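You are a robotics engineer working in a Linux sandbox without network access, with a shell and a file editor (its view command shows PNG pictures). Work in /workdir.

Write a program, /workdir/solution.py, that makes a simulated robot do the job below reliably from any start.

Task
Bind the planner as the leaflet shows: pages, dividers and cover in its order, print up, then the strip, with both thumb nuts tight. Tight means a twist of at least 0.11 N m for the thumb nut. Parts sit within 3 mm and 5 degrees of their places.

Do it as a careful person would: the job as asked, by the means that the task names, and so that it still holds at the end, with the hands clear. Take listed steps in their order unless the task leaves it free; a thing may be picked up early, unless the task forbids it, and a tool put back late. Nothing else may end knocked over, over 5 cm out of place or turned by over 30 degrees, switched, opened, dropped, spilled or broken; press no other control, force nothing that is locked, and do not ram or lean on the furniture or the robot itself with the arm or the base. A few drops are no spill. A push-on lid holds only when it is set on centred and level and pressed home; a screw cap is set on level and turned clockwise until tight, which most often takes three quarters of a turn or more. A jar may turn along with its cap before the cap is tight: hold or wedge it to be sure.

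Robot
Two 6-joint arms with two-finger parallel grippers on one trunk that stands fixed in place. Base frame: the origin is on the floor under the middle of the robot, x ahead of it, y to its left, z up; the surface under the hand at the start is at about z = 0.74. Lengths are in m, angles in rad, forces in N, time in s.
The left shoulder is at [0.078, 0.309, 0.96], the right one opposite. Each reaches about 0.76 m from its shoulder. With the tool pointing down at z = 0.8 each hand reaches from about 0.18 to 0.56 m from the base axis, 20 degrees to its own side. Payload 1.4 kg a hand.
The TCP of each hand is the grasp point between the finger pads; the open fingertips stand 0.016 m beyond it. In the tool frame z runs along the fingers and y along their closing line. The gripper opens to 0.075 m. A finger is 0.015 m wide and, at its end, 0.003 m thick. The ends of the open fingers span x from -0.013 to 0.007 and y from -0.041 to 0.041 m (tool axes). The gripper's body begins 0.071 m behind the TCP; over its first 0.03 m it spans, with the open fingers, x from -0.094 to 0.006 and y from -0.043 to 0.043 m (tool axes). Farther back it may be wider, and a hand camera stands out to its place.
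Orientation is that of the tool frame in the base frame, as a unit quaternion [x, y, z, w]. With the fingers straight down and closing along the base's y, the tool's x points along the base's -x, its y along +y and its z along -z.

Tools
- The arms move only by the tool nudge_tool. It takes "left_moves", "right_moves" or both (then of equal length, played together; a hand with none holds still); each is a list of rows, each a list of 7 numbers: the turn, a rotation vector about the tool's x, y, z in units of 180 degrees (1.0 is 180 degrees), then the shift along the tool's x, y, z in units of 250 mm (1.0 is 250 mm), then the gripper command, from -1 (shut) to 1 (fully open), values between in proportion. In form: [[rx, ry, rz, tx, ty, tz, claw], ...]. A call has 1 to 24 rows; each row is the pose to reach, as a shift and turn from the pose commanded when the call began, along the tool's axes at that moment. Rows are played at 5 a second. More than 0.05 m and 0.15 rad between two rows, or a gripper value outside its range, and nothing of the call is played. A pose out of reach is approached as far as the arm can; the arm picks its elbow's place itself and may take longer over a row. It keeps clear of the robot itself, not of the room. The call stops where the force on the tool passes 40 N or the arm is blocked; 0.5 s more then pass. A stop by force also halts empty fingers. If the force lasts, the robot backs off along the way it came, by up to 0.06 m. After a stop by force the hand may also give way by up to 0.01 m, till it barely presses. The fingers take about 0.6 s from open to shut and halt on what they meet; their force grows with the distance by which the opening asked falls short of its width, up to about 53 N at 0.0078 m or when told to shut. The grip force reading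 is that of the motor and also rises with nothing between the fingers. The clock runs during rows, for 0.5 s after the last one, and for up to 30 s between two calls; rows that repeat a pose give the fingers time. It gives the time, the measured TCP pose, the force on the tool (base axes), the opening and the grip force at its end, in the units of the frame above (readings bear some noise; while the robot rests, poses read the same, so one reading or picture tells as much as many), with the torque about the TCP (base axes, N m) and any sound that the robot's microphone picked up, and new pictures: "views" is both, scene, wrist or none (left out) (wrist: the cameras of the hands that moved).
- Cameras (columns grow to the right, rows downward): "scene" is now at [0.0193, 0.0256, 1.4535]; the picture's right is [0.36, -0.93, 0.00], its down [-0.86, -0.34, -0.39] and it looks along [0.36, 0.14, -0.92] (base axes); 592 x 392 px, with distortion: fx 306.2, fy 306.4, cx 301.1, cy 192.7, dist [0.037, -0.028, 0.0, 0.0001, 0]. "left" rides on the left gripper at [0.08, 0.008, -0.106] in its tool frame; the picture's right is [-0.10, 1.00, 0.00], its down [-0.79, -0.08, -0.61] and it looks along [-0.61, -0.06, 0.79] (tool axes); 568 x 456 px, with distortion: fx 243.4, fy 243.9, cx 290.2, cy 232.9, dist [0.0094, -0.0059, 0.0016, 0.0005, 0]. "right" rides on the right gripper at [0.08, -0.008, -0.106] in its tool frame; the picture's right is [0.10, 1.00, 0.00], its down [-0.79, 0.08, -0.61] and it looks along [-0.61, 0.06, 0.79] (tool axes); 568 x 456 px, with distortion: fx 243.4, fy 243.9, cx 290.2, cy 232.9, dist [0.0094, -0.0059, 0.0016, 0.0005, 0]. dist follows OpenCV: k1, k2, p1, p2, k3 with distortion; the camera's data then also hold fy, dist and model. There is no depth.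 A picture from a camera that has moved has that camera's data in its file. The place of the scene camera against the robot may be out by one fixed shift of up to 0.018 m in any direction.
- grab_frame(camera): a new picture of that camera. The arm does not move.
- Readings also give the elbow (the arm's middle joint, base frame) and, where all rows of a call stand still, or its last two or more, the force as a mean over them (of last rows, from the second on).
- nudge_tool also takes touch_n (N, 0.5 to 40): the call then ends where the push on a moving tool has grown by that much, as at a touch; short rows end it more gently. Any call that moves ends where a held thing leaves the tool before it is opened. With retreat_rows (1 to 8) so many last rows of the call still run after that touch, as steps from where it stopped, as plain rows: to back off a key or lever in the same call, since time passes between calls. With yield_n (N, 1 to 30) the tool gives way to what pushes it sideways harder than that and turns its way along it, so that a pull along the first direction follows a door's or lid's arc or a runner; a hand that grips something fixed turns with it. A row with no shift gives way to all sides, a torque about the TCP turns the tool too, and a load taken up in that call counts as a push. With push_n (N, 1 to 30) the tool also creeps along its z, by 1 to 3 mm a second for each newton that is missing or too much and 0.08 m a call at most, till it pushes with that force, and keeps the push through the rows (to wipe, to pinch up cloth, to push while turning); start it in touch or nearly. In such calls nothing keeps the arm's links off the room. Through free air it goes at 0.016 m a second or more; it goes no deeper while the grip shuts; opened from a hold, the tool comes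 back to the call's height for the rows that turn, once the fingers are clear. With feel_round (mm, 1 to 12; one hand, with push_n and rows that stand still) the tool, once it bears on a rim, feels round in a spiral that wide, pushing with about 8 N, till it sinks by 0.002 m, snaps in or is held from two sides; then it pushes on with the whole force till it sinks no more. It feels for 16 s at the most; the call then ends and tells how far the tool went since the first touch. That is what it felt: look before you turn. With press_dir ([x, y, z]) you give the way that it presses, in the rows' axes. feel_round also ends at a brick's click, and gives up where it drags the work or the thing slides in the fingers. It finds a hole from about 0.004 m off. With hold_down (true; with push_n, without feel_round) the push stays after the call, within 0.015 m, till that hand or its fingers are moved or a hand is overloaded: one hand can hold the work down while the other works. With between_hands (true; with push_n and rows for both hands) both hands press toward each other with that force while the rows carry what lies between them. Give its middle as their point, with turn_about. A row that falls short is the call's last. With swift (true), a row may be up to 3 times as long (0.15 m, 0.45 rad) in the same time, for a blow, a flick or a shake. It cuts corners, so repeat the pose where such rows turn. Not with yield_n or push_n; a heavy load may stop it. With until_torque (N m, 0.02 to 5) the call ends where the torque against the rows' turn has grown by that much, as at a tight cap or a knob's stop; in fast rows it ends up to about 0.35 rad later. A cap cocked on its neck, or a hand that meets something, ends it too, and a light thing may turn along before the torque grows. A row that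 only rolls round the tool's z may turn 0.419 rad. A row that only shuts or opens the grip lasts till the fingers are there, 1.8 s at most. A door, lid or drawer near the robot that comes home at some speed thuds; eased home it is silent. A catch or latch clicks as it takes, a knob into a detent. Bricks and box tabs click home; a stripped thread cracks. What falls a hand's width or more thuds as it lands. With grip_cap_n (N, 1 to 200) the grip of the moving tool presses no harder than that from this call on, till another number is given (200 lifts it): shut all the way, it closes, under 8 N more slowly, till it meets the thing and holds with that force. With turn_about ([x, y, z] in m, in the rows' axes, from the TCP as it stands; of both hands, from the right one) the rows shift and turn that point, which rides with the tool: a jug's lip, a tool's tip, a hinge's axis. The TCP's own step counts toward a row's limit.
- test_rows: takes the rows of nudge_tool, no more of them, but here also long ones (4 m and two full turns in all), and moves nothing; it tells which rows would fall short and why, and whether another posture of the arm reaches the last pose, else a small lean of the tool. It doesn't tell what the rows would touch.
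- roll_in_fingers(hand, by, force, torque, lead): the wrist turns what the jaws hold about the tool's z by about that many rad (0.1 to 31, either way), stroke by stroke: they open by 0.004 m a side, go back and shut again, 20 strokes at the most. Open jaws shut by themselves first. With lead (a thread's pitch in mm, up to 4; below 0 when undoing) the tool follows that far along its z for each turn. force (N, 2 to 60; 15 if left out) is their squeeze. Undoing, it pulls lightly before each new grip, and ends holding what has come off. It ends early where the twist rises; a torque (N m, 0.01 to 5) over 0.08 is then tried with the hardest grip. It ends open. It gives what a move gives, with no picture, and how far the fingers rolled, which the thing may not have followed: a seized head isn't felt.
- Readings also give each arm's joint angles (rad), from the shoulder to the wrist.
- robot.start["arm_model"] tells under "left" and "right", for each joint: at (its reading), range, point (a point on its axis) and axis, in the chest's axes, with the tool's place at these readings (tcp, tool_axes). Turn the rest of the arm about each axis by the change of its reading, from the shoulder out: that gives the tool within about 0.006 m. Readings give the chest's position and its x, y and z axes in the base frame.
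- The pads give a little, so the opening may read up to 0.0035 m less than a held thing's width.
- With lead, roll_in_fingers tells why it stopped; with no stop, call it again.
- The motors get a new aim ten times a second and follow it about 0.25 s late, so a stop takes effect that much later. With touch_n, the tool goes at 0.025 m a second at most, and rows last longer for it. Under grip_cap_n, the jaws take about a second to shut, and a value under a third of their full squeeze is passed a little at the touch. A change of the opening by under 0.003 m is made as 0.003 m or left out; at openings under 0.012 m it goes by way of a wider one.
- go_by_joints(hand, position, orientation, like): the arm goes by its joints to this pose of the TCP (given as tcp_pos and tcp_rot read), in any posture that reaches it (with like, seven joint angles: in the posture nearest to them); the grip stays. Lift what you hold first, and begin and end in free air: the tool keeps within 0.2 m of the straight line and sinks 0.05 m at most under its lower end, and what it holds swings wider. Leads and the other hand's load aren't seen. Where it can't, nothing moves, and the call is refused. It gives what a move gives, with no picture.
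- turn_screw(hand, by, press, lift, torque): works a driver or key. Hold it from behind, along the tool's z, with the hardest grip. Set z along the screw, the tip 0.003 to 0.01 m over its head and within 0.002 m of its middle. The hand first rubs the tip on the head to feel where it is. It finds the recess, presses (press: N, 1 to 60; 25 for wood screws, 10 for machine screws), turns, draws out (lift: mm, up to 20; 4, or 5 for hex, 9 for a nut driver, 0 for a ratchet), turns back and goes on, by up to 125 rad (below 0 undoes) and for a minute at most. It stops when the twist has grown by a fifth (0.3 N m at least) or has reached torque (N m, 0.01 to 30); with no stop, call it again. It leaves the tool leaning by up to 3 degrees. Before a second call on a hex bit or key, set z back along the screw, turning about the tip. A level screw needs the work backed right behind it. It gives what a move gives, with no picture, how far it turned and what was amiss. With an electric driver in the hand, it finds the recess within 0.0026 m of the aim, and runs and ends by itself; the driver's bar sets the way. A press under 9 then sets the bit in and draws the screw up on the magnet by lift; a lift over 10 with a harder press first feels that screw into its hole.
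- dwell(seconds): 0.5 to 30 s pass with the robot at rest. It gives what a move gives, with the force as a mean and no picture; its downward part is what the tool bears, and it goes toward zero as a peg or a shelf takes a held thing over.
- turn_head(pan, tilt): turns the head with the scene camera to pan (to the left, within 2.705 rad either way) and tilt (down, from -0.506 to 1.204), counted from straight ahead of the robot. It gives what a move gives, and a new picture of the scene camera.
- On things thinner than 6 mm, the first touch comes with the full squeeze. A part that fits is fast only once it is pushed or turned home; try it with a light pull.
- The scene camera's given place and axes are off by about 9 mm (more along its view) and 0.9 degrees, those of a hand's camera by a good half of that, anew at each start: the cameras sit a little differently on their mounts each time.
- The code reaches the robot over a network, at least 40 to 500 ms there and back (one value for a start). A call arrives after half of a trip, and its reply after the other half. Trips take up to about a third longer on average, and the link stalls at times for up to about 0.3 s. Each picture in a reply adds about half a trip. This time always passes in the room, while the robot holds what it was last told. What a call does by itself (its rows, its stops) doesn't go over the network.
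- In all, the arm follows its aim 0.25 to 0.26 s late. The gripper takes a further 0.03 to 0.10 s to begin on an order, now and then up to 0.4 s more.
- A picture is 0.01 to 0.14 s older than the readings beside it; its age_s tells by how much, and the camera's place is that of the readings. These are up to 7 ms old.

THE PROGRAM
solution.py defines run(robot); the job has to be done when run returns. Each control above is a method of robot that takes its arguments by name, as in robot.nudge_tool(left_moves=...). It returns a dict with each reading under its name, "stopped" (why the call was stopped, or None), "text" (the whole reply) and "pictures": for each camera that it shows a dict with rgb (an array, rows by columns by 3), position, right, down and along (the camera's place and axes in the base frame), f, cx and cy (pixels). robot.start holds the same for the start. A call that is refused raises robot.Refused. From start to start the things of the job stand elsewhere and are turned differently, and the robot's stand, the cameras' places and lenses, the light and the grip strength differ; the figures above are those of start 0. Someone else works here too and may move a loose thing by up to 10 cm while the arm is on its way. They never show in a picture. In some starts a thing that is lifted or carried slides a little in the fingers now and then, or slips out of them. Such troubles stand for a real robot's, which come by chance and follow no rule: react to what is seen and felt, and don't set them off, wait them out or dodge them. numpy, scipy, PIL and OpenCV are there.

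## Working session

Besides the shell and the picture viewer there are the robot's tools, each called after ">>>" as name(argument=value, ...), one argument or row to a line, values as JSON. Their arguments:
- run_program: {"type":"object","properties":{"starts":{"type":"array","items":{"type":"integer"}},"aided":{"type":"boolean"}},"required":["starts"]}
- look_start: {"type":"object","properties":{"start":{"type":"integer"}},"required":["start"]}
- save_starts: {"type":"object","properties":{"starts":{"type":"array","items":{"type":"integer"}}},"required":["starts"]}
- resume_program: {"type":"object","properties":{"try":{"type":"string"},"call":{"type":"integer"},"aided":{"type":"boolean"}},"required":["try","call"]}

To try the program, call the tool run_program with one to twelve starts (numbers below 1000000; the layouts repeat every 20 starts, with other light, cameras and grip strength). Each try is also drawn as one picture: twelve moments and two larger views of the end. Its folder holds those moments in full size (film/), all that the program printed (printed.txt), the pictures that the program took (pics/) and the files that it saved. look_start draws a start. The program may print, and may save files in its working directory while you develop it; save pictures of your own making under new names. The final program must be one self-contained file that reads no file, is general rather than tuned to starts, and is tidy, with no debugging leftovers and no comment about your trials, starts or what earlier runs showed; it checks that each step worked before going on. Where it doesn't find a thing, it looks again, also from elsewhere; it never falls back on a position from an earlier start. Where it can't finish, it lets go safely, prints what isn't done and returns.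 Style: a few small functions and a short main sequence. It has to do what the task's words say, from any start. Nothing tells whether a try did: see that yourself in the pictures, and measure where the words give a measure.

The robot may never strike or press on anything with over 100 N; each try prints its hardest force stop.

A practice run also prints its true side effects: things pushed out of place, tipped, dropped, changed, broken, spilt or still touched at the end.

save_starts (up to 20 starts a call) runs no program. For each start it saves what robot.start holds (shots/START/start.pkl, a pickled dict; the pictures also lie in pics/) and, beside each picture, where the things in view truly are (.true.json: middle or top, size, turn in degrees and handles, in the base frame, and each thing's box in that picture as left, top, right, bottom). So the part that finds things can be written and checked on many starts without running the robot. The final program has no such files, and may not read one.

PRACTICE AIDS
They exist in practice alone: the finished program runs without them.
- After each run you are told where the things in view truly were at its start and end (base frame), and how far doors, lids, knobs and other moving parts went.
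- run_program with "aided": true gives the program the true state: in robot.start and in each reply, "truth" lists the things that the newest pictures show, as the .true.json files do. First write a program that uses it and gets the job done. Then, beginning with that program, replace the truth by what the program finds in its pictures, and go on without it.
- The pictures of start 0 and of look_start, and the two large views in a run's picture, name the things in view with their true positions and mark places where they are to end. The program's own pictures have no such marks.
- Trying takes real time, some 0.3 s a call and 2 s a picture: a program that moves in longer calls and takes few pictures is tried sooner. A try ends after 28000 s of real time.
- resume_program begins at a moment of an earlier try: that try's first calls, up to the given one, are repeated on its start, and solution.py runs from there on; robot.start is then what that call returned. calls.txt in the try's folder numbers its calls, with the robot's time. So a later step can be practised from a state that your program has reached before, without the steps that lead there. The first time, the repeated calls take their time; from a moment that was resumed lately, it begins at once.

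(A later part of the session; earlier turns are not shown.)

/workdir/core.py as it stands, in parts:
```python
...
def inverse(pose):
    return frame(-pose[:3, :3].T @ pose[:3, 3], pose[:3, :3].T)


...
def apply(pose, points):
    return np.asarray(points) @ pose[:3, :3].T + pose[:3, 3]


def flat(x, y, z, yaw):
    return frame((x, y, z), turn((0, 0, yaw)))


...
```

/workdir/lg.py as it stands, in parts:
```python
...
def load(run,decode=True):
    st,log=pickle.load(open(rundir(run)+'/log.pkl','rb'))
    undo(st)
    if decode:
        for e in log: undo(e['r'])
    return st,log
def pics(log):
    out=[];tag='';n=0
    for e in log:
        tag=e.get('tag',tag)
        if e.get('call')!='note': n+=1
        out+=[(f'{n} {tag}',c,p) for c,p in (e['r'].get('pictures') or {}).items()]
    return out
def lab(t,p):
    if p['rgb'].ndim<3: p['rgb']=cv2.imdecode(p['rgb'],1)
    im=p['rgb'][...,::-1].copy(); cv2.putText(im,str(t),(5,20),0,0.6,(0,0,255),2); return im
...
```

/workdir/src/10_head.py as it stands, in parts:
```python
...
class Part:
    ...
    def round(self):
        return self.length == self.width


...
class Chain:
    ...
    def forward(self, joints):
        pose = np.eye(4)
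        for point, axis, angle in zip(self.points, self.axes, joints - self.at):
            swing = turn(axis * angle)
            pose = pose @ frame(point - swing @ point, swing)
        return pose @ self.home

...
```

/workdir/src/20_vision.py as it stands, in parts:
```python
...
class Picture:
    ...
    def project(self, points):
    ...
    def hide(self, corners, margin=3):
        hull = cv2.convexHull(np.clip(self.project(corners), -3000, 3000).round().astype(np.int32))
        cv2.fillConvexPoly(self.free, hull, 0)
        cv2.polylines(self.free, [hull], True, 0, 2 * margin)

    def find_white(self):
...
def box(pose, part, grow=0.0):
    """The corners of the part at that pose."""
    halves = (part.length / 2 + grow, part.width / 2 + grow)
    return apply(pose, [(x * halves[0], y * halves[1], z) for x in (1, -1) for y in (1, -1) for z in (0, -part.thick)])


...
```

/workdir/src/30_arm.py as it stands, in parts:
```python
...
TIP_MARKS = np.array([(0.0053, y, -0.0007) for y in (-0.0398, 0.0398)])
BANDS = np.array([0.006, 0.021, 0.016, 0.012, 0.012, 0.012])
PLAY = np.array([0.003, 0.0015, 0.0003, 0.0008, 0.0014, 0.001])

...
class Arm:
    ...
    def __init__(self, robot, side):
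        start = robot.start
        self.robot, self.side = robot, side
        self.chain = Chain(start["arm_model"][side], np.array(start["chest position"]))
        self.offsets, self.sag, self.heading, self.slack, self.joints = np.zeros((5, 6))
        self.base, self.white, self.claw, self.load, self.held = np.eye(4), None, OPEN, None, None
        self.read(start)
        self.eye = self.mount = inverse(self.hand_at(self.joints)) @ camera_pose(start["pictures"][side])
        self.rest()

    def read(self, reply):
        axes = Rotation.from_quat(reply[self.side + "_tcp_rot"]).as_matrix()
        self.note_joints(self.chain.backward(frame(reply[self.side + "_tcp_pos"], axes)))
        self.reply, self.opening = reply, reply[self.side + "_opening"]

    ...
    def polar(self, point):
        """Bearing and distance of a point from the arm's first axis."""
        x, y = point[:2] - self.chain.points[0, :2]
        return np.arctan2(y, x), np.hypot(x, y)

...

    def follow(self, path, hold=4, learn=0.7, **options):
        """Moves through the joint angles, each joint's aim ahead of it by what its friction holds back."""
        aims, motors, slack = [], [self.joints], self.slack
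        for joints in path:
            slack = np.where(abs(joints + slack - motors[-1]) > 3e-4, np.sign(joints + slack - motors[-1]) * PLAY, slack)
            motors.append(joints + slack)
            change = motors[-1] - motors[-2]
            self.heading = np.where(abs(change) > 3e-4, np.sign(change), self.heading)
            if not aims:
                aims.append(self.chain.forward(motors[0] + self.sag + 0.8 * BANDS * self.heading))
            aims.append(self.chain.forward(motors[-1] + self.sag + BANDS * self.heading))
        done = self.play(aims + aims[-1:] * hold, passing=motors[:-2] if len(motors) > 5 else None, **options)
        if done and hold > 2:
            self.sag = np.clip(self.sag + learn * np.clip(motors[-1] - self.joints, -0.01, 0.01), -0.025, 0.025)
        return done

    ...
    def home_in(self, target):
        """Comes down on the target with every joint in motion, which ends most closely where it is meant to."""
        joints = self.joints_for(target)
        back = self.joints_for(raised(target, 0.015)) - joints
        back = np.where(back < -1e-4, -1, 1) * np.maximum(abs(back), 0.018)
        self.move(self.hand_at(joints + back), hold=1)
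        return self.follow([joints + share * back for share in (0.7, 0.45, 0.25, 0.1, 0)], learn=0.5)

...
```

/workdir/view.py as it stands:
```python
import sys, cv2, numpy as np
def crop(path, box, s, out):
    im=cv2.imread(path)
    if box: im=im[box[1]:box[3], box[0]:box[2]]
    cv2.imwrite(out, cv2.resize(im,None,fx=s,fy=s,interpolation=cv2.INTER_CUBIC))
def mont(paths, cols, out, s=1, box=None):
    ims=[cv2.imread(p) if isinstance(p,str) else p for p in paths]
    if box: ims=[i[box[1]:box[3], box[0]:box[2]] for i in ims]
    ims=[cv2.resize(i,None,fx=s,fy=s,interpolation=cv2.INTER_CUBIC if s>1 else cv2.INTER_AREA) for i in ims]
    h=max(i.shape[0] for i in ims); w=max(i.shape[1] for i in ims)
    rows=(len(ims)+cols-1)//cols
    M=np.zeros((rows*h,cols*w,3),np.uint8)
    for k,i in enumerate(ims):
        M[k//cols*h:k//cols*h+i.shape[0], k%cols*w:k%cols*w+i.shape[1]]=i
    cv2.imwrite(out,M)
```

```bash
cd /workdir; cat src/50_plan.py src/60_handle.py; cat build.py devwrap.py
```

```text
# ---------------------------------------------------------------- planning

ENOUGH = 0.05


def grasps(part, threading):
    """Ways to hold the part, as (awkwardness, hand's pose in the part's frame with the fingertips at its top face)."""
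    if part.round:
        return [(0.1 * pitch, flat(0, 0, 0, yaw) @ pointing(0, pitch))
                for yaw in np.radians(range(0, 360, 15)) for pitch in ([0] if threading else [0, 0.2, 0.4, 0.55])]
    ways = list(itertools.product((0.022, 0.0, -0.022), (0.26, 0.14, 0.4, 0.0), [0]))
    if not threading:
        ways += itertools.product([0.025], (0.26, 0.4, 0.52, 0.65), (0, 0.07, -0.07, 0.13, -0.13, 0.2, -0.2))
    return [(0.15 * abs(pitch - 0.26) + abs(nearer - 0.022) + 0.5 * abs(lean),
             flat(0, 0, 0, flip) @ frame((-nearer, 0, 0.006 * np.sin(pitch))) @ pointing(0, pitch, lean))
            for nearer, pitch, lean in ways for flip in (0, np.pi)]


def grasp_depth(part):
    """How far below the part's top face the fingertips go, unless the table stops them."""
    if part.on_posts:
        return part.pose[2, 3] - TABLE + 0.003
    return part.thick + (0.001 if 0.004 < part.thick < 0.01 else 0.004)


def holds(bench, part, pose, threading):
    """The arms and grasps that can take the part from that pose, as (ease, awkwardness, arm, grasp)."""
    low = raised(pose, -grasp_depth(part))
    options = [(arm.ease(low @ grasp), cost, arm, grasp) for cost, grasp in grasps(part, threading) for arm in bench.arms]
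    return sorted([option for option in options if option[0] > ENOUGH], key=lambda option: option[1] - option[0])


def best_hold(options, goal):
    """Of the holds, the best (merit, arm, grasp) that also reaches the goal; the merit is -1 if there is none."""
    best = (-1, None, None)
    for ease, cost, arm, grasp in options:
        if ease - cost > best[0] and (ease := min(ease, arm.ease(goal @ grasp))) > ENOUGH and ease - cost > best[0]:
            best = (ease - cost, arm, grasp)
    return best


def over_posts(bench, part, planner=None):
    """The part's pose with its holes on the posts and its underside at their tips."""
    top = bench.top()
    return (top.pose if planner is None else planner) @ frame(
        (0, HOLE_Y - part.hole_y, POST_TOP - bench.level(top) + part.thick))


def clearance(bench, part, pose):
    """How far the part at that pose would be from the trays and from everything else."""
    points = apply(pose, rim(part)[0][::4])
    others = [other for other in bench.trays + bench.loose() + [bench.top()] if other is not part]
    return min(beyond(other, other.pose, points).min() for other in others)


def table_spots(bench, part, yaws):
    """Free poses for the part on the cloth between the trays, each with a demerit for being cramped."""
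    middle = (bench.trays[0].pose[:3, 3] + bench.trays[1].pose[:3, 3]) / 2
    poses = [flat(middle[0] + x, middle[1] + y, part.pose[2, 3], yaw) for x in np.arange(-0.06, 0.1, 0.03)
             for y in np.arange(-0.09, 0.1, 0.03) for yaw in yaws]
    spots = [(clearance(bench, part, pose), pose) for pose in poses]
    return [(4 * max(0, 0.04 - free), pose) for free, pose in spots if free > 0.015]


def work_pose(bench):
    """Where the planner should lie so that the arms can bring as much as possible straight to its posts."""
    top = bench.top()
    options = {part: holds(bench, part, part.pose, True) for part in bench.loose() if not part.round}
    options = {part: ways for part, ways in options.items() if ways}

    def merit(demerit, pose):
        sheets = [max(best_hold(ways, over_posts(bench, part, pose))[0], -0.1) for part, ways in options.items()]
        posts = [max(arm.ease(frame(post) @ pointing(arm.polar(post)[0])) for arm in bench.arms)
                 for post in apply(levelled(pose, POST_TOP), holes(top))]
        return np.mean(sheets or 0) + 0.3 * min(sheets or [0]) + min(min(posts), 0.15) - demerit

    here = (2 * max(0, 0.02 - clearance(bench, top, top.pose)) - 0.04, top.pose)
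    return max([here] + table_spots(bench, top, np.radians(range(0, 360, 15))), key=lambda spot: merit(*spot))[1]


def stopover(bench, part, goal, threading):
    """A free pose on the way, to which one hold brings the part and from which another reaches the goal."""
    rails = [] if part.round or part.on_posts else bench.vacant
    spots = [(0, levelled(pose, RAILS + part.thick) @ flip) for pose in rails for flip in (np.eye(4), HALF_TURN)]
    spots += [(0.1 + demerit, levelled(pose, part.pose[2, 3] if part.on_posts else TABLE + part.thick))
              for demerit, pose in table_spots(bench, part, np.radians(range(0, 360, 30)))]
    first, second = holds(bench, part, part.pose, False), holds(bench, part, goal, threading)
    best = (-0.5, None)
    for demerit, pose in sorted(spots, key=lambda spot: spot[0]):
        if 0.25 - demerit > best[0] and (merit := best_hold(first, pose)[0]) - demerit > best[0]:
            best = max(best, (min(merit, best_hold(second, pose)[0]) - demerit, pose), key=lambda spot: spot[0])
    if best[1] is None:
        raise Missing(f"the {part.name} is out of reach")
    return best[1]


# ---------------------------------------------------------------- handling

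def sight(picture, part, radius=0.0):
    """Measures the resting part afresh."""
    pose = part.pose
    if radius:
        pose = same_way_round(find_shapes(picture, part, pose[:2, 3], radius, pose[2, 3])[0][1], pose)
    spread = spreads(0.01, 0.0005, 0.001, 0.001) if part.round else spreads(0.01, 0.004, 0.01, 0.05)
    pose, share = fit_part(picture, part, pose, spread, reaches=(12, 6, 3), punched=not (part.on_posts or part.round))
    note('sight', name=part.name, share=share, pose=pose, was=part.pose)
    if share < 0.55:
        raise Trouble(f"the {part.name} is no longer there")
    part.pose = flat(*pose[:3, 3], yaw_of(part.pose if part.round else pose))


def check_hold(arm, part):
    if abs(arm.opening - part.width) > 0.0045:
        raise Trouble(f"the {part.name} is not in the hand")


def pick_up(arm, part, grasp):
    """Takes hold of the part, looking again at each stage of the way down."""
    arm.claw = min(OPEN, part.width + (0.012 if part.round else 0.02))
    for height, radius in ((0.045, 0.03), (0.008, 0)):
        if arm.room(raised(part.pose @ grasp, height)) < 0 or not arm.travel(raised(part.pose @ grasp, height)):
            raise Trouble(f"the {part.name} could not be reached")
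        sight(arm.look(), part, radius)
    for _ in range(3):
        depth = grasp_depth(part)
        arm.move(raised(part.pose @ grasp, -depth), step=0.008, learn=0)
        sight(arm.look(), part)
        miss = apply(inverse(part.pose), arm.hand[:3, 3]) - grasp[:3, 3] + (0, 0, depth)
        note('grasp', name=part.name, miss=miss, depth=depth)
        if (abs(miss[:2]) < 0.004).all() and -0.002 < miss[2] < (0.0045 if part.on_posts else depth - 0.7 * part.thick):
            break
        arm.move(raised(part.pose @ grasp, 0.008))
    arm.grip(0.0, grip_cap_n=10)
    note('gripped', name=part.name, opening=arm.opening)
    check_hold(arm, part)
    arm.load, arm.held = part, inverse(arm.hand) @ part.pose
    arm.held[1, 3] = 0


def carry(arm, pose):
    """Brings the held part to that pose."""
    reached = arm.travel(pose @ inverse(arm.held), step=0.025)
    check_hold(arm, arm.load)
    if not reached:
        raise Trouble(f"the {arm.load.name} could not be brought there")


def measure_load(arm):
    """Measures how the part sits in the hand. Gives the picture, with the part masked."""
    part, picture = arm.load, arm.look()
    spread = spreads(0.004, 0.0003, 0.01, 0.001) if part.round else spreads(0.004, 0.004, 0.08, 0.04)
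    pose, share = fit_part(picture, part, arm.hand @ arm.held, spread, reaches=(16, 10, 6, 3),
                           punched=not (part.on_posts or part.round))
    note('load', name=part.name, share=share, slip=numbers_of(inverse(arm.hand @ arm.held) @ pose))
    check_hold(arm, part)
    if share < 0.55:
        raise Trouble(f"the {part.name} has slid in the hand")
    arm.held = inverse(arm.hand) @ pose
    picture.hide(box(pose, part), 2)
    return picture


def let_go(arm):
    """Opens the hand a little and draws it straight up."""
    arm.grip(min(OPEN, arm.opening + 0.013), grip_cap_n=200)
    arm.load = None
    arm.move(raised(arm.hand, max(0.01, CLEAR - arm.hand[2, 3])), step=0.015, hold=1)


def set_down(arm, pose):
    """Lays the held part down at that pose."""
    part = arm.load
    carry(arm, raised(pose, 0.012))
    arm.move(raised(pose, -0.003) @ inverse(arm.held), step=0.005, learn=0)
    part.pose = pose
    let_go(arm)


def shift(bench, part, goal):
    """Moves the part to the goal with one hold."""
    _, arm, grasp = best_hold(holds(bench, part, part.pose, False), goal)
    if arm is None:
        raise Trouble(f"the {part.name} cannot be taken there")
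    pick_up(bench.use(arm), part, grasp)
    set_down(arm, goal)
    locate(bench, part, arm)


def hold_for(bench, part, goal, threading):
    """The arm and grasp that take the part to the goal, after laying it down elsewhere first if need be."""
    for _ in range(3):
        _, arm, grasp = best_hold(holds(bench, part, part.pose, threading), goal)
        if arm is not None:
            return arm, grasp
        shift(bench, part, stopover(bench, part, goal, threading))
    raise Missing(f"the {part.name} is out of reach")


def settle_planner(bench):
    """Moves the planner to where both arms can work on it, unless it lies well."""
    top = bench.top()
    locate(bench, top)
    goal = work_pose(bench)
    note('work', pose=goal, was=top.pose)
    if goal is not top.pose:
        hold_for(bench, top, goal, False)
        shift(bench, top, goal)


def peek(bench, arm):
    """Measures the planner from close by, with the held part kept out of the way."""
    part, top = arm.load, bench.top()
    hover = raised(over_posts(bench, part), 0.008) @ inverse(arm.held)
    behind = apply(inverse(top.pose), (hover @ arm.eye)[:3, 3])[0]
    back = np.sign(behind) * max(0, 0.125 - abs(behind))
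    poses = [frame(top.pose[:3, :3] @ (share * back, side, 0)) @ hover for share in (1, 0.5, 0) for side in (-0.05, 0.05)]
    hand = next((hand for hand in poses if arm.room(hand) > 0.03), raised(hover, 0.04))
    carry(arm, raised(hand, 0.015) @ arm.held)
    arm.home_in(hand)
    sight(measure_load(arm), top, 0.03)


def misses_posts(bench, arm, planner):
    """From one picture: how far each hole's lower mouth is from its post's tip, in the planner's axes."""
    picture, top, part = measure_load(arm), bench.top(), arm.load
    pose, share = fit_part(picture, top, planner, spreads(0.0007, 0.0003, 0.001, 0.002), reaches=(4,))
    note('planner', share=share, moved=numbers_of(inverse(planner) @ pose))
    top.pose = levelled(pose) if share > 0.5 else planner
    misses = apply(inverse(over_posts(bench, part)) @ arm.hand @ arm.held, holes(part)) - holes(part)
    note('misses', misses=misses)
    return misses


def start_on_posts(bench, arm):
    """Lines the held sheet's holes up with the posts and lowers it a little. Tells whether the posts went in."""
    peek(bench, arm)
    planner = bench.top().pose
    for tries in range(7):
        arm.home_in(raised(over_posts(bench, arm.load), 0.002) @ inverse(arm.held))
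        if np.linalg.norm(misses_posts(bench, arm, planner)[:, :2], axis=1).max() < 0.0007 + 0.0002 * tries:
            break
    note('descend', name=arm.load.name, tries=tries)
    arm.move(raised(arm.hand, -0.009), step=0.005, learn=0)
    if misses_posts(bench, arm, planner)[:, 2].max() < -0.003:
        return True
    arm.move(raised(arm.hand, 0.018), step=0.008, hold=1)
    return False


def thread(bench, arm):
    """Slides the held sheet down the posts and lets go of it just over the others."""
    part = arm.load
    if not any(start_on_posts(bench, arm) for _ in range(6)):
        raise Trouble(f"the {part.name} would not go on the posts")
    part.pose = raised(over_posts(bench, part), bench.level(bench.bound[-1]) - POST_TOP)
    fingertips = -apply(inverse(arm.held), (0, 0, 0))[2] - part.thick
    arm.move(raised(part.pose, max(fingertips + 0.001, 0.002)) @ inverse(arm.held), step=0.006, learn=0)
    let_go(arm)


def bind(bench, part):
    """Puts one sheet on the posts and sees that it lies flat on the others."""
    locate(bench, part)
    arm, grasp = hold_for(bench, part, over_posts(bench, part), True)
    source = part.pose
    pick_up(bench.use(arm), part, grasp)
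    thread(bench, arm)
    if source[2, 3] - part.thick > RAILS - 0.006:
        bench.vacant.append(source)
    part.on_posts = True
    bench.bound.append(part)
    locate(bench, bench.top(), arm)
    note('bound', name=part.name, pose=bench.top().pose, level=bench.level(bench.top()))


def run(robot):
    bench = Bench(robot)
    take_stock(bench)
    settle_planner(bench)
    for part in bench.sheets:
        bind(bench, part)
    note('state', bench=bench)
    for arm in bench.arms:
        arm.park()
import glob,sys,re
src=''.join(open(f).read() for f in sorted(glob.glob('/workdir/src/*.py')))
open('/workdir/core.py','w').write(src+'\n\ndef note(tag, **kw): pass\n')
if len(sys.argv)>1:
    if sys.argv[1]=='final': open('/workdir/solution.py','w').write(re.sub(r'(?m)^ *note\(.*\n','',src))
    else: open('/workdir/solution.py','w').write(src+'\n\n'+open('/workdir/devwrap.py').read()+'\n\n'+''.join(open(f).read() for f in sys.argv[1:] if f!='dev')+'\n\nrun = logged(run)\n')
import sys as _sys, pickle as _pickle, traceback as _tb, time as _time
np.set_printoptions(precision=4, suppress=True, linewidth=170)
LOG = []
def _strip(r):
    r = dict(r)
    if r.get('pictures'):
        r['pictures'] = {c: dict(p, rgb=cv2.imencode('.png', p['rgb'])[1]) for c, p in r['pictures'].items()}
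    return r
def _state(b):
    return dict(arms=[{k: v for k, v in vars(a).items() if k not in ('robot', 'chain', 'reply', 'load')} for a in b.arms],
                parts=[vars(p) for p in b.bound[:1] + b.sheets + b.nuts], trays=[vars(t) for t in b.trays], vacant=b.vacant)
def note(tag, **kw):
    if 'bench' in kw: kw['bench'] = _state(kw['bench'])
    LOG.append(dict(call='note', tag=tag, kw=_pickle.loads(_pickle.dumps(kw)), r={}))
def restore(robot, st):
    b = Bench(robot)
    for a, d in zip(b.arms, st['arms']):
        for k in ('offsets', 'base', 'white', 'eye', 'sag'): setattr(a, k, d[k])
    for p, d in zip(b.bound[:1] + b.sheets + b.nuts, st['parts']): vars(p).update(d)
    b.bound += [p for p in b.sheets + b.nuts if p.on_posts]
    b.trays = [Part(**t) for t in st['trays']]; b.vacant = st['vacant']
    return b
class _Proxy:
    def __init__(s, robot):
        s._r = robot; s.start = robot.start; s.Refused = robot.Refused; s.truth = {}
        s._see(robot.start)
    def _see(s, r):
        for t in r.get('truth') or []:
            s.truth[t['name']] = t
    def __getattr__(s, name):
        f = getattr(s._r, name)
        def call(**kw):
            try:
                r = f(**kw)
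            except s.Refused as e:
                LOG.append(dict(call=name, kw=kw, r={}, refused=str(e))); raise
            s._see(r)
            LOG.append(dict(call=name, kw=kw, r=_strip(r)))
            return r
        return call
def logged(main):
    def run(robot):
        t0 = _time.process_time()
        try:
            main(_Proxy(robot))
        except Exception:
            _e = _sys.exc_info(); print(" > ".join(f"{f.name}:{f.lineno}" for f in _tb.extract_tb(_e[2])[1:]), repr(_e[1]))
        print('calls', sum(e['call'] != 'note' for e in LOG), 'cpu %.0f' % (_time.process_time() - t0))
        if type(robot).__name__ != 'Replay':
            _pickle.dump((_strip(robot.start), LOG), open('log.pkl', 'wb'))
    return run
def true_pose(t):
    return flat(t['centre'][0], t['centre'][1], t['foot_top_z'][1], np.radians(t['yaw']))
```

```bash
cd /workdir; ls runs; cat tr.py pv.py lg.py t16.py t17.py; cat e5.py; ls runs/018_start5 runs/018_start5/*/ | head -60
```

```text
002_start1
003_start0
004_start1
005_start1
006_start2
007_start2
008_start0
009_start1
009_start2
010_start1
010_start2
010_start5
011_start11
011_start14
012_start14
013_start14
013_start7
014_start4
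015_start0
015_start12
015_start15
015_start3
015_start6
015_start9
016_start0
016_start5
017_start0
018_start0
018_start12
018_start14
018_start17
018_start3
018_start4
018_start5
018_start7
# trace of a run: python3 tr.py RUN [from_call [to_call]] [tags]
import sys,lg,numpy as np
from core import *
np.set_printoptions(precision=1, suppress=True, linewidth=200)
def P(p): return '(%.0f %.0f %.1f %.0fd)'%(p[0,3]*1e3,p[1,3]*1e3,(p[2,3]-.74)*1e3,np.degrees(yaw_of(p)))
def fmt(k,v):
    if k in('bench','eye','hand'): return ''
    if isinstance(v,np.ndarray): return f'{k}='+(P(v) if v.shape==(4,4) else ' '.join('%.1f'%x for x in v.ravel()*1e3))
    if isinstance(v,list): return f'{k}='+' '.join(P(x) if isinstance(x,np.ndarray) else '%.2f'%x[0] if isinstance(x,tuple) else str(x) for x in v[:4])
    if isinstance(v,(float,np.floating)): return f'{k}=%.3g'%v
    return f'{v}' if k in('name','side') else f'{k}={v}'
def trace(run,a=0,b=10**6,tags=None):
    st,log=lg.load(run,False); n=0; npic=0
    for e in log:
        if e['call']!='note':
            n+=1; r=e['r']; npic+=len(r.get('pictures') or {})
            if a<=n<=b and (r.get('stopped') or e.get('refused') or 'out of reach' in r.get('text','') or e['call'] not in('nudge_tool','grab_frame','go_by_joints')):
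                print(n,e['call'],'!!',r.get('stopped'),e.get('refused',''),r.get('text','')[:200].replace('\n',' '))
        elif a<=n<=b and (e['tag'] in tags if tags else e['tag'] not in('cal',)):
            print(f'{n}#{npic-1}',e['tag'],' '.join(fmt(k,v) for k,v in e['kw'].items()))
if __name__=='__main__':
    nums=[int(x) for x in sys.argv[2:] if x.isdigit()]; tags=[x for x in sys.argv[2:] if not x.isdigit()]
    trace(sys.argv[1],*nums,tags=tags)
# python3 pv.py RUN:idx RUN:idx ... -> v/b.png
import sys,lg
from view import mont
ims=[]; cache={}
for a in sys.argv[1:]:
    run,idx=a.split(':')
    if run not in cache: cache[run]=lg.pics(lg.load(run,False)[1])
    for i in idx.split(','): t,c,p=cache[run][int(i)]; ims.append(lg.lab(f'{run} #{i} {c}',p))
mont(ims,4 if len(ims)>6 else 3,'v/b.png',.75 if len(ims)>6 else 1)
import sys,pickle,glob,cv2,numpy as np
from view import mont
def undo(r):
    for p in (r.get('pictures') or {}).values():
        if p['rgb'].ndim<3: p['rgb']=cv2.imdecode(p['rgb'],1)
    return r
def rundir(run): return glob.glob(f'/workdir/runs/{run}*')[0]
def load(run,decode=True):
    st,log=pickle.load(open(rundir(run)+'/log.pkl','rb'))
    undo(st)
    if decode:
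        for e in log: undo(e['r'])
    return st,log
def pics(log):
    out=[];tag='';n=0
    for e in log:
        tag=e.get('tag',tag)
        if e.get('call')!='note': n+=1
        out+=[(f'{n} {tag}',c,p) for c,p in (e['r'].get('pictures') or {}).items()]
    return out
def lab(t,p):
    if p['rgb'].ndim<3: p['rgb']=cv2.imdecode(p['rgb'],1)
    im=p['rgb'][...,::-1].copy(); cv2.putText(im,str(t),(5,20),0,0.6,(0,0,255),2); return im
if __name__=='__main__':
    st,log=load(sys.argv[1],False); P=list(enumerate(pics(log)))
    if len(sys.argv)>2:
        if sys.argv[2]=='l':
            for i,(t,c,p) in P: print(i,t,c)
            sys.exit()
        P=eval('P[%s]'%sys.argv[2]) if ':' in sys.argv[2] else [P[int(i)] for i in sys.argv[2].split(',') if int(i)<len(P)]
    mont([lab(f'#{i} {t}',p) for i,(t,c,p) in P],4 if len(P)>9 else 3,'/workdir/v/b.png',0.75 if len(P)>9 else 1)
from core import *; import lg,sys
np.set_printoptions(precision=3, suppress=True, linewidth=180)
st,log=lg.load(sys.argv[1],False); side=sys.argv[2]
calls=[e for e in log if e['call']!='note']
for n in range(int(sys.argv[3]),int(sys.argv[4])+1):
    e=calls[n-1]; r=e['r']
    if side+'_tcp_pos' in r:
        A=Rotation.from_quat(r[side+'_tcp_rot']).as_matrix()
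        print(n,e['call'],len(e['kw'].get(side+'_moves',[])),'t %.1f'%r['t'],np.array(r[side+'_tcp_pos'])*1e3,'tilt %.2f'%tilt_of(A),'F',r.get(side+'_mean force',r[side+'_wrist_force']),'open',r[side+'_opening'],r[side+'_finger_force'],r['stopped'] or '',r.get('sound',''))
from core import *; import lg,glob
from t13 import R
np.set_printoptions(precision=1, suppress=True, linewidth=180)
rows=[]
for run in sorted(glob.glob('runs/018*')):
    st,log=lg.load(run[5:],False); rb=R(); rb.start=st
    A={s:Arm(rb,s) for s in('left','right')}
    for e in log:
        if e['call']=='go_by_joints' and e['r']:
            a=A[e['kw']['hand']]; a.aim=frame(e['kw']['position'],Rotation.from_quat(e['kw']['orientation']).as_matrix()); a.read(e['r'])
        if e['call']=='nudge_tool':
            s='left' if 'left_moves' in e['kw'] else 'right'; a=A[s]; M=np.array(e['kw'][s+'_moves'])
            P=[a.aim@step_of(np.r_[m[3:6]*.25,m[:3]*np.pi]) for m in M]; q0=a.joints
            a.aim=P[-1]; a.read(e['r'])
            if len(M)>7 and np.allclose(M[-1],M[-4]) and not e['r']['stopped'] and e['r'][s+'_tcp_pos'][2]>.775:
                Q=np.array([a.chain.backward(p) for p in P]); h=np.sign(Q[-1]-Q[-8])*(abs(Q[-1]-Q[-8])>.01)*(abs(a.joints-q0)>.015)
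                rows.append((run,s,a.polar(a.aim[:3,3])[1],h,(Q[-1]-a.joints)*1e3))
for j in (0,1,2,3,4,5):
    for hh in (1,-1):
        o=''
        for lo,hi in((.1,.3),(.3,.37),(.37,.44),(.44,.5),(.5,.7)):
            v=[r[4][j] for r in rows if lo<r[2]<=hi and r[3][j]==hh]
            o+=' %5.1f+-%4.1f(%3d)'%(np.median(v),np.std(v),len(v)) if v else ' '*17
        print('J%d %+d'%(j+1,hh),o)
for run in sorted({r[0] for r in rows}):
    print(run[-7:],[ [int(np.median([r[4][j] for r in rows if r[0]==run and r[1]==s and r[3][j]==hh] or [0])) for j in (1,2,3) for hh in (1,-1)] for s in ('left','right')])
import re
def run(robot):
    out = []
    for side in ('left', 'right'):
        arm = Arm(robot, side)
        for bearing in ((-1.0, -.5, 0, .5, 1.0) if side == 'left' else (-.5, 0, .5)):
            arm.move(frame(arm.spot(bearing, .33, .86)) @ pointing(bearing, .2)); arm.rest()
            for z, pitch, rel in itertools.product((.735, .75, .78), (0, .14, .26, .4), (0, -.4, .4, -.9, .9)):
                if side == 'right' and (z != .75 or pitch != .26): continue
                rs = np.arange(.315, .14, -.0075)
                H = [frame(arm.spot(bearing, r, z)) @ pointing(bearing + rel, pitch) for r in rs]
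                steps = [numbers_of(inverse(arm.aim) @ h @ inverse(TIP)) for h in H]
                moves = [[*map(float, s[3:] / np.pi), *map(float, s[:3] / 0.25), 1] for s in steps]
                t = robot.test_rows(**{side + '_moves': moves})['text']
                m = re.search(r'fall short: rows? (\d+)', t)
                k = int(m.group(1)) - 1 if m else None
                out.append((side, bearing, z, pitch, rel, None if k is None else rs[k], t[:260], None if k is None else H[k] @ arm.eye))
        arm.park()
    note('map', out=out)
def _unused(): pass
runs/018_start5:
calls.txt
film
film.png
log.pkl
pics
printed.txt
solution.py

runs/018_start5/film/:
00_0s.png
01_30s.png
02_65s.png
03_93s.png
04_143s.png
05_212s.png
06_313s.png
07_397s.png
08_548s.png
09_683s.png
10_900s.png
11_957s.png

runs/018_start5/pics/:
000_left.json
000_left.png
000_right.json
000_right.png
000_scene.json
000_scene.png
006_left.json
006_left.png
009_left.json
009_left.png
011_left.json
011_left.png
014_left.json
014_left.png
017_left.json
017_left.png
020_left.json
020_left.png
023_left.json
023_left.png
026_left.json
026_left.png
029_left.json
029_left.png
032_left.json
032_left.png
035_left.json
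035_left.png
039_right.json
039_right.png
042_right.json
042_right.png
044_right.json
044_right.png
048_right.json
048_right.png
```

View /workdir/start0/pics/000_scene.png

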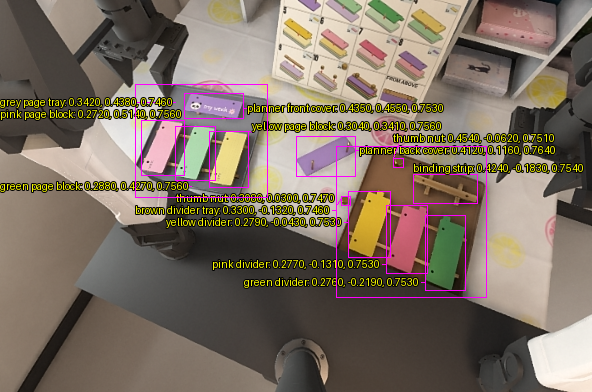

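```bash
cd /workdir; python3 tr.py 018_start5 sight load planner misses descend bound | tail -42; python3 tr.py 018_start14 | tail -5; python3 tr.py 018_start17 | tail -5
```

```text
239#87 misses misses=-0.3 -0.3 -7.0 -0.3 -0.4 -6.7
244#88 bound pink pages pose=(392 123 30.4 63d) level=0.77
249#90 sight pink divider share=0.942 pose=(375 -129 14.5 -3d) was=(376 -129 14.4 -3d)
251#91 sight pink divider share=0.831 pose=(375 -129 14.6 -3d) was=(375 -129 14.5 -3d)
253#92 sight pink divider share=0.919 pose=(375 -129 14.8 -3d) was=(375 -129 14.6 -3d)
259#93 load pink divider share=0.853 slip=0.6 0.0 -1.0 -6.8 -2.4 2.2
259#93 sight pink pages share=0.92 pose=(391 135 35.3 63d) was=(392 123 30.4 63d)
262#94 load pink divider share=0.887 slip=-0.4 -0.0 0.3 8.6 -0.3 0.2
262#94 planner share=0.844 moved=-0.5 0.1 -0.0 0.0 -0.0 -0.2
262#94 misses misses=-0.8 -0.1 0.4 -0.8 0.4 0.1
265#95 load pink divider share=0.834 slip=-0.1 -0.0 0.1 2.6 0.7 0.5
265#95 planner share=0.794 moved=-0.4 0.4 -0.0 0.0 -0.0 -0.3
265#95 misses misses=0.1 -0.2 0.5 0.1 -0.2 0.4
265#95 descend pink divider tries=1
267#96 load pink divider share=0.854 slip=0.1 0.0 -0.1 -1.8 0.1 -0.4
267#96 planner share=0.344 moved=-0.5 0.1 -0.0 0.0 -0.0 -0.1
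267#96 misses misses=-0.0 0.5 -7.2 -0.0 0.4 -7.3
272#97 bound pink divider pose=(392 137 37.6 63d) level=0.772
278#99 sight front cover share=0.953 pose=(567 370 14.5 -97d) was=(566 370 14.0 -97d)
280#100 sight front cover share=0.942 pose=(566 370 14.4 -97d) was=(567 370 14.5 -97d)
282#101 sight front cover share=0.913 pose=(565 370 12.3 -97d) was=(566 370 14.4 -97d)
288#102 load front cover share=0.882 slip=-0.3 0.2 1.5 -3.5 3.0 -2.7
288#102 sight pink divider share=0.661 pose=(399 136 35.5 63d) was=(392 137 37.6 63d)
291#103 load front cover share=0.928 slip=-0.4 0.1 -0.3 -4.0 2.1 3.3
291#103 planner share=0.471 moved=0.0 -0.0 0.0 -0.0 -0.0 -0.0
291#103 misses misses=-0.3 0.7 0.8 -0.3 1.0 1.0
294#104 load front cover share=0.895 slip=-0.0 -0.0 -0.0 1.8 -0.3 -0.0
294#104 planner share=0.382 moved=0.1 0.2 -0.0 -0.0 0.0 0.1
294#104 misses misses=-0.5 1.6 0.4 -0.5 1.5 0.8
297#105 load front cover share=0.895 slip=-0.0 -0.0 -0.0 2.1 0.1 -0.2
297#105 planner share=0.5 moved=0.2 -0.3 -0.0 -0.0 0.0 -0.2
297#105 misses misses=-0.0 -0.0 2.5 -0.0 -0.0 2.7
297#105 descend front cover tries=2
299#106 load front cover share=0.902 slip=-0.0 -0.0 0.2 -1.3 9.3 0.4
299#106 planner share=0.375 moved=0.2 -0.0 -0.0 0.0 0.0 -0.0
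299#106 misses misses=-0.0 0.5 -4.1 -0.0 0.6 -5.1
364#134 bound front cover pose=(413 139 14.2 64d) level=0.774
369#136 sight strip share=0.859 pose=(527 -188 17.9 87d) was=(528 -188 17.4 87d)
371#137 sight strip share=0.859 pose=(527 -188 18.1 87d) was=(527 -188 17.9 87d)
373#138 sight strip share=0.782 pose=(527 -186 17.6 87d) was=(527 -188 18.1 87d)
379#139 load strip share=0.753 slip=2.3 0.0 -0.7 6.7 10.5 -8.0
379#139 sight front cover share=0.221 pose=(444 133 13.3 37d) was=(413 139 14.2 64d)
149#56 load green divider share=0.804 slip=0.1 -0.0 1.2 3.6 -54.2 -1.6
149#56 planner share=0.25 moved=-0.1 -0.0 -0.1 -0.0 -0.0 0.0
149#56 misses misses=-0.1 -0.4 -6.8 -0.2 -0.8 -1.3
154#57 load green divider share=0.872 slip=-0.3 0.1 0.2 -15.8 3.4 0.1
154#57 sight green pages share=0.269 pose=(388 178 14.1 53d) was=(380 185 15.4 63d)
188#69 sight yellow divider share=0.916 pose=(307 21 12.9 -3d) was=(307 20 13.0 -3d)
188#69 grasp yellow divider miss=-1.7 -0.0 -1.2 depth=0.006
189#69 gripped yellow divider opening=0.0551
194#70 load yellow divider share=0.925 slip=0.1 0.0 -0.1 -10.1 5.8 -0.9
194#70 sight yellow pages share=0.232 pose=(293 255 18.8 -99d) was=(290 231 18.7 -106d)
```

```bash
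cd /workdir; python3 pv.py 018_start5:97,102,103,106 018_start14:57 018_start17:70
```

```text
(no output)
```

View /workdir/v/b.png

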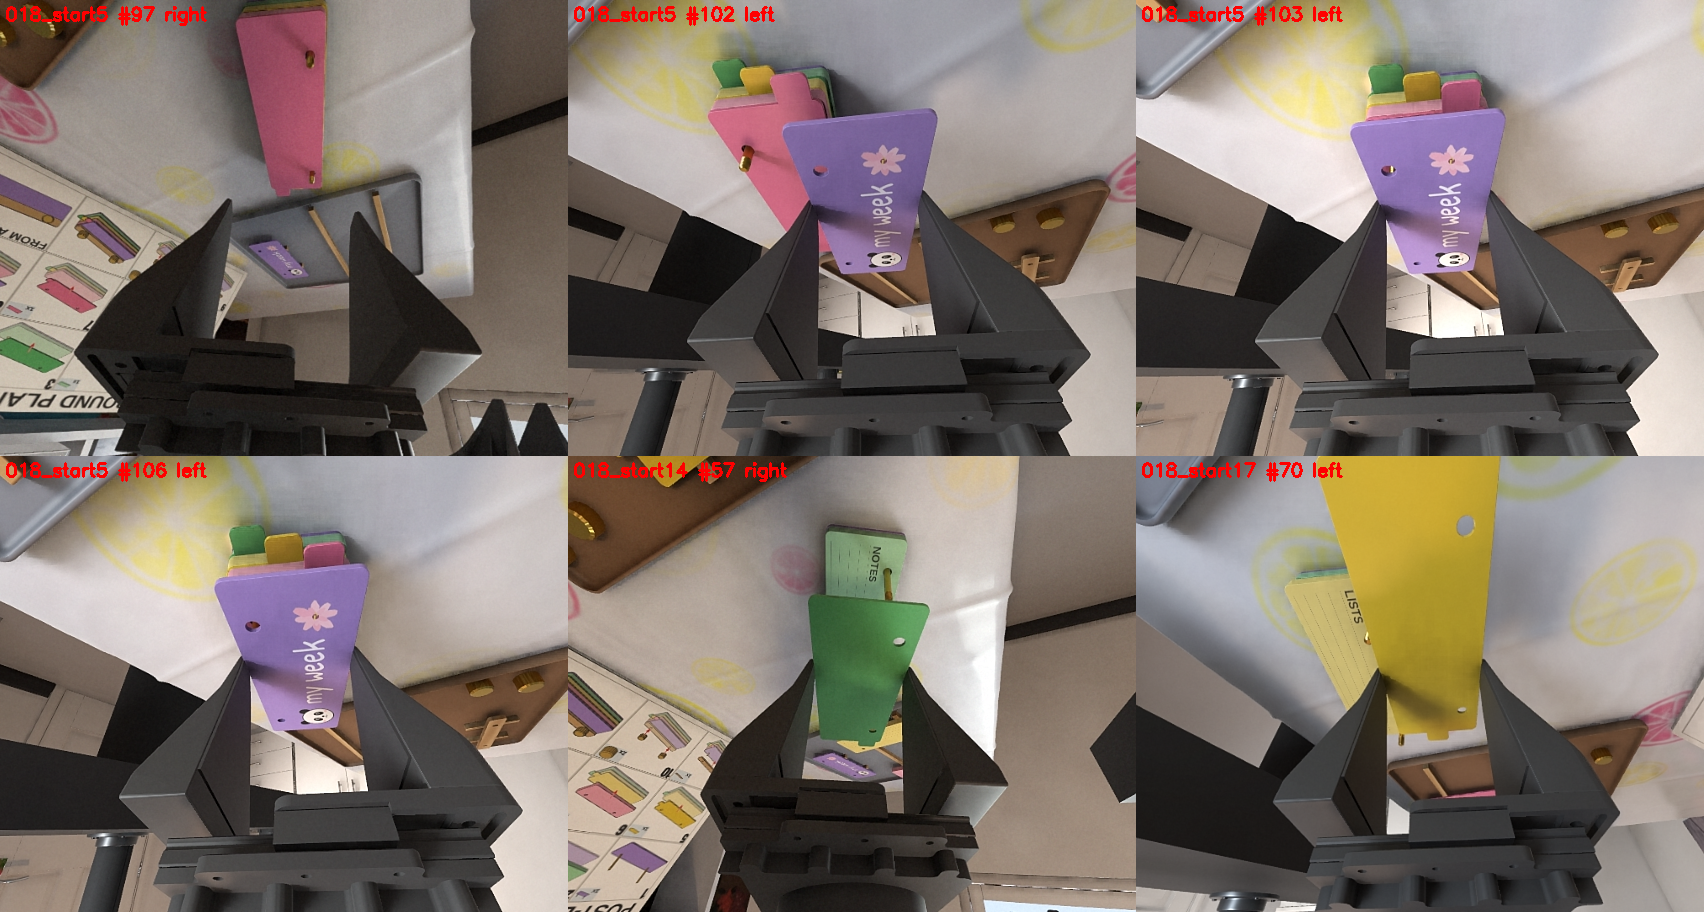

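```bash
cd /workdir; cat ds.py view.py; cat t13.py; python3 - <<'E'
import pickle,json,glob,numpy as np
st=pickle.load(open('shots/0/start.pkl','rb'))
print(st['arm_model']['left']['range'])
f=glob.glob('shots/0/pics/*scene.true.json')[0]
for t in json.load(open(f)): print(t)
E
```

```text
from core import *; import lg, pickle
np.set_printoptions(precision=3, suppress=True, linewidth=180)
def dataset(run, tags=('survey','close')):
    st,log=lg.load(run)
    out=[]
    for i,e in enumerate(log):
        if e['call']=='note' and e['tag'] in tags:
            k=e['kw']; r=log[i+1]['r']
            shot=r['pictures'][k['side']]
            p=Picture(shot,k['hand']@k['eye'],k['white'])
            for c in (finger_corners(1,.075),finger_corners(-1,.075),PALM): p.hide(apply(k['hand'],c))
            p.tag=e['tag']; p.side=k['side']; p.what=k.get('what'); p.truth=r.get('truth') or []
            out.append(p)
    return st,out
import sys, cv2, numpy as np
def crop(path, box, s, out):
    im=cv2.imread(path)
    if box: im=im[box[1]:box[3], box[0]:box[2]]
    cv2.imwrite(out, cv2.resize(im,None,fx=s,fy=s,interpolation=cv2.INTER_CUBIC))
def mont(paths, cols, out, s=1, box=None):
    ims=[cv2.imread(p) if isinstance(p,str) else p for p in paths]
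    if box: ims=[i[box[1]:box[3], box[0]:box[2]] for i in ims]
    ims=[cv2.resize(i,None,fx=s,fy=s,interpolation=cv2.INTER_CUBIC if s>1 else cv2.INTER_AREA) for i in ims]
    h=max(i.shape[0] for i in ims); w=max(i.shape[1] for i in ims)
    rows=(len(ims)+cols-1)//cols
    M=np.zeros((rows*h,cols*w,3),np.uint8)
    for k,i in enumerate(ims):
        M[k//cols*h:k//cols*h+i.shape[0], k%cols*w:k%cols*w+i.shape[1]]=i
    cv2.imwrite(out,M)
from core import *; import pickle,json,time,core,sys
np.set_printoptions(precision=3, suppress=True, linewidth=180)
class R:
    Refused=ValueError
    def go_by_joints(s,**k): raise ValueError
def names(b):
    d={'planner back cover':b.bound[0],'planner front cover':b.sheets[6],'binding strip':b.sheets[7]}
    for p in b.blocks: d[p.name.replace('pages','page block')]=p
    for p in b.dividers: d[p.name]=p
    return d
def bench_of(s):
    rb=R(); rb.start=pickle.load(open(f'shots/{s}/start.pkl','rb'))
    T=[t for c in ('scene','left','right') for t in json.load(open(f'shots/{s}/pics/000_{c}.true.json'))['things']]; tr={t['name']:t for t in T}
    b=Bench(rb)
    for n,p in names(b).items():
        t=tr[n]; p.pose=flat(*t['centre'][:2],t['foot_top_z'][0]+p.thick,np.radians(t['yaw']))
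    N={tuple(t['centre']) for t in T if t['name']=='thumb nut'}
    b.nuts=b.nuts[:len(N)]
    for p,c in zip(b.nuts,N): p.pose=flat(c[0],c[1],c[2]+.007,0)
    for parts in (b.blocks, b.dividers):
        x, y, yaw = np.median([(*part.pose[:2, 3], yaw_of(part.pose)) for part in parts], 0)
        b.trays.append(Part("tray", "grey", 0.012, 0.3, 0.28, pose=flat(x, y, RAILS, yaw) @ frame((0.056, 0, 0))))
    return b
if __name__=='__main__':
  for s in range(int(sys.argv[1]),20,2):
    try: b=bench_of(s)
    except KeyError as e: print(s,'missing',e); continue
    t0=time.time(); W=work_pose(b); top=b.top()
    o=''
    for p in b.sheets:
        m,a,g=best_hold(holds(b,p,p.pose,True),over_posts(b,p,W))
        o+=' --     ' if a is None else ' %s%.2f%s/%.0f'%(a.side[0],m,'+' if abs(yaw_of(g@pointing(0)))<1 else '-',np.degrees(tilt_of(g)))
    m,a,g=best_hold(holds(b,top,top.pose,False),W)
    print('%2d %.0fs'%(s,time.time()-t0),W[:2,3],'%4.0f'%np.degrees(yaw_of(W)),'clr %.3f'%clearance(b,top,W),'move %.2f'%m,o,[len(holds(b,n,n.pose,True)) for n in b.nuts],flush=True)
[[-2.58309, 3.01942], [-1.53589, 2.05949], [0.0, 0.0], [0.03491, 3.05433], [-1.53589, 1.53589], [0.03491, 3.10669], [-2.05949, 2.05949]]
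time_s
things
```

```bash
cd /workdir; cat > t18.py <<'E'
from core import *; import pickle,json,glob
from view import mont
ims=[]
for s in range(20):
    T=[t for c in ('scene','left','right') for t in json.load(open(f'shots/{s}/pics/000_{c}.true.json'))['things']]
    tr={t['name']:t for t in T}
    N={tuple(t['centre']) for t in T if t['name']=='thumb nut'}
    o=''
    for c in N:
        for nm in ('brown divider tray','grey page tray'):
            t=tr[nm]; p=apply(inverse(flat(*t['centre'],np.radians(t['yaw']))),c)*1e3
            if abs(p[:2]).max()<200: o+=' | %s %4.0f %4.0f z%.0f'%(nm[:5],p[0],p[1],c[2]*1e3-740)
        o+=' @(%.2f %.2f)'%c[:2]
    print(s,o)
print(tr['brown divider tray']); print(tr['binding strip']); print([t for t in T if t['name']=='thumb nut'][0]); print(tr['pink divider'])
E
python3 t18.py; python3 lg.py 018_start5 l | sed -n 20,36p
```

```text
0  | brown -162  -25 z7 @(0.31 0.03) | brown  -72  123 z11 @(0.45 -0.06)
1  | brown -101   62 z11 @(0.52 -0.03) | brown -167 -109 z7 @(0.35 0.03)
2  | brown -103  126 z11 @(0.53 -0.07) | brown -153  112 z7 @(0.51 -0.02)
3  | brown -157  -98 z7 @(0.40 -0.02) | brown -156   93 z7 @(0.59 -0.02)
19 44 cal right
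20 46 cal right
21 48 cal right
22 51 calibrated left
23 53 calibrated left
24 55 calibrated left
25 57 calibrated left
26 60 calibrated right
27 62 calibrated right
28 64 calibrated right
29 66 calibrated right
30 69 hints left
31 71 hints left
32 73 hints left
33 75 hints left
34 78 hints right
35 80 hints rightTraceback (most recent call last):
  File "/workdir/t18.py", line 11, in <module>
    t=tr[nm]; p=apply(inverse(flat(*t['centre'],np.radians(t['yaw']))),c)*1e3
      ~~^^^^
KeyError: 'brown divider tray'
```

```bash
cd /workdir; sed -i "s/for nm in ('brown divider tray','grey page tray'):/for nm in [n for n in tr if 'tray' in n]:/; s/nm\[:5\]/nm[-12:-5]/; s/^print(tr\['brown.*/print([t for t in T if 'divider tray' in t['name']][0])/" t18.py; python3 t18.py
```

```text
0  | divider -162  -25 z7 @(0.31 0.03) | divider  -72  123 z11 @(0.45 -0.06)
1  | divider -101   62 z11 @(0.52 -0.03) | divider -167 -109 z7 @(0.35 0.03)
2  | divider -103  126 z11 @(0.53 -0.07) | divider -153  112 z7 @(0.51 -0.02)
3  | divider -157  -98 z7 @(0.40 -0.02) | divider -156   93 z7 @(0.59 -0.02)
4  @(0.53 -0.17) @(0.57 0.16)
5  | divider -105  111 z11 @(0.55 -0.03) | divider -121   70 z11 @(0.51 -0.01)
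6  | divider  -74  132 z11 @(0.58 -0.00) | divider -121   61 z11 @(0.51 0.05)
7  | divider  -81  130 z11 @(0.58 0.11) | divider -126   74 z11 @(0.52 0.15)
8  | divider  -62   68 z11 @(0.47 -0.01) | divider  -52  128 z11 @(0.53 -0.02)
9  | divider  165   25 z7 @(0.42 -0.33) | divider  -99   91 z11 @(0.49 -0.07)
10  | divider  -33   58 z11 @(0.41 0.07) | divider  -88  126 z11 @(0.46 0.13)
11  | divider  160  -89 z7 @(0.26 -0.34) | divider  -27   53 z11 @(0.40 -0.15)
12  | divider  -53  109 z11 @(0.44 0.06) | divider -112   77 z11 @(0.42 0.12)
13  | divider -159  105 z7 @(0.51 0.18) | divider  -83  121 z11 @(0.52 0.11)
14  | divider -107  133 z11 @(0.56 0.04) | divider -104   88 z11 @(0.52 0.04)
15  | divider -169    7 z7 @(0.42 0.03) | divider -108   63 z11 @(0.47 -0.03)
16  | divider -156   98 z7 @(0.55 0.08) | divider  -73  128 z11 @(0.58 -0.00)
17  | divider  -62   75 z11 @(0.43 -0.01) | divider  -82  114 z11 @(0.47 0.00)
18  | divider -114  131 z11 @(0.53 -0.01) | divider  -66   61 z11 @(0.46 -0.06)
19  | divider -167    8 z7 @(0.40 0.03) | divider  -53  114 z11 @(0.51 -0.09)
{'name': 'brown divider tray', 'centre': [0.391, -0.136, 0.746], 'size': [0.28, 0.3, 0.012], 'yaw': -91.0, 'tilt': 0, 'foot_top_z': [0.74, 0.752], 'box': [335, 175, 447, 294]}
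```

```bash
cd /workdir; cp -r src src_018; python3 - <<'E'
import re
p='src/30_arm.py'; s=open(p).read()
s=s.replace('''BANDS = np.array([0.006, 0.021, 0.016, 0.012, 0.012, 0.012])
''','''LEADS = np.array([(-7, -25, -17, -12, -12.5, -9), (7, 20, 13, 9.5, 12.5, 9)]) / 1000
''')
s=s.replace('''        self.offsets, self.sag, self.heading, self.slack, self.joints = np.zeros((5, 6))
''','''        self.offsets, self.heading, self.slack, self.joints = np.zeros((4, 6))
        self.trim = np.zeros_like(LEADS)
''')
s=s.replace('''    def follow(self, path, hold=4, learn=0.7, **options):
        """Moves through the joint angles, each joint's aim ahead of it by what its friction holds back."""
''','''    def aim_for(self, motors, heading):
        """The aim that brings the joints there: ahead of each by what its friction holds back on that heading."""
        load = np.clip(self.polar(self.chain.forward(motors)[:3, 3])[1] / 0.4, 0.6, 1.15)
        down, up = LEADS * (1, load, 1, 1, 1, 1) + self.trim
        return self.chain.forward(motors + (up + down + heading * (up - down)) / 2)

    def follow(self, path, hold=4, learn=0.5, **options):
        """Moves through the joint angles and learns from how closely the joints arrive."""
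''')
s=s.replace('''                aims.append(self.chain.forward(motors[0] + self.sag + 0.8 * BANDS * self.heading))
            aims.append(self.chain.forward(motors[-1] + self.sag + BANDS * self.heading))
''','''                aims.append(self.aim_for(motors[0], 0.8 * self.heading))
            aims.append(self.aim_for(motors[-1], self.heading))
''')
s=s.replace('''            self.sag = np.clip(self.sag + learn * np.clip(motors[-1] - self.joints, -0.01, 0.01), -0.025, 0.025)
''','''            lesson = learn * np.clip(motors[-1] - self.joints, -0.008, 0.008)
            self.trim = np.clip(self.trim + lesson * [self.heading < 0, self.heading > 0], -0.015, 0.015)
''')
s=s.replace('''for share in (0.7, 0.45, 0.25, 0.1, 0)], learn=0.5)''','''for share in (0.7, 0.45, 0.25, 0.1, 0)])''')
open(p,'w').write(s)
p='src/20_vision.py'; s=open(p).read()
s=s.replace('''        hull = cv2.convexHull(np.clip(self.project(corners), -3000, 3000).round().astype(np.int32))
        cv2.fillConvexPoly(self.free, hull, 0)
        cv2.polylines(self.free, [hull], True, 0, 2 * margin)
''','''        ahead = corners[apply(inverse(self.pose), corners)[:, 2] > 0.01]
        if len(ahead):
            hull = cv2.convexHull(np.clip(self.project(ahead), -3000, 3000).round().astype(np.int32))
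            cv2.fillConvexPoly(self.free, hull, 0)
            cv2.polylines(self.free, [hull], True, 0, 2 * margin)
''')
open(p,'w').write(s)
s=open('devwrap.py').read().replace("'eye', 'sag'): setattr(a, k, d[k])","'eye', 'trim'): setattr(a, k, d.get(k, getattr(a, k)))")
open('devwrap.py','w').write(s)
E
python3 - <<'E'
import sys; sys.path.insert(0,'/workdir')
import os; os.chdir('/workdir')
import lg,cv2,numpy as np
from view import mont
P=lg.pics(lg.load('018_start5',False)[1])
def im(i,box,s): 
    a=lg.lab('',P[i][2]); return cv2.resize(a[box[1]:box[3],box[0]:box[2]],None,fx=s,fy=s,interpolation=cv2.INTER_CUBIC)
mont([im(102,(120,40,300,200),4),im(103,(430,170,568,280),5),im(97,(200,0,380,200),3.2),im(139,(100,20,460,340),2)],2,'v/b.png')
E
```

```text
(no output)
```

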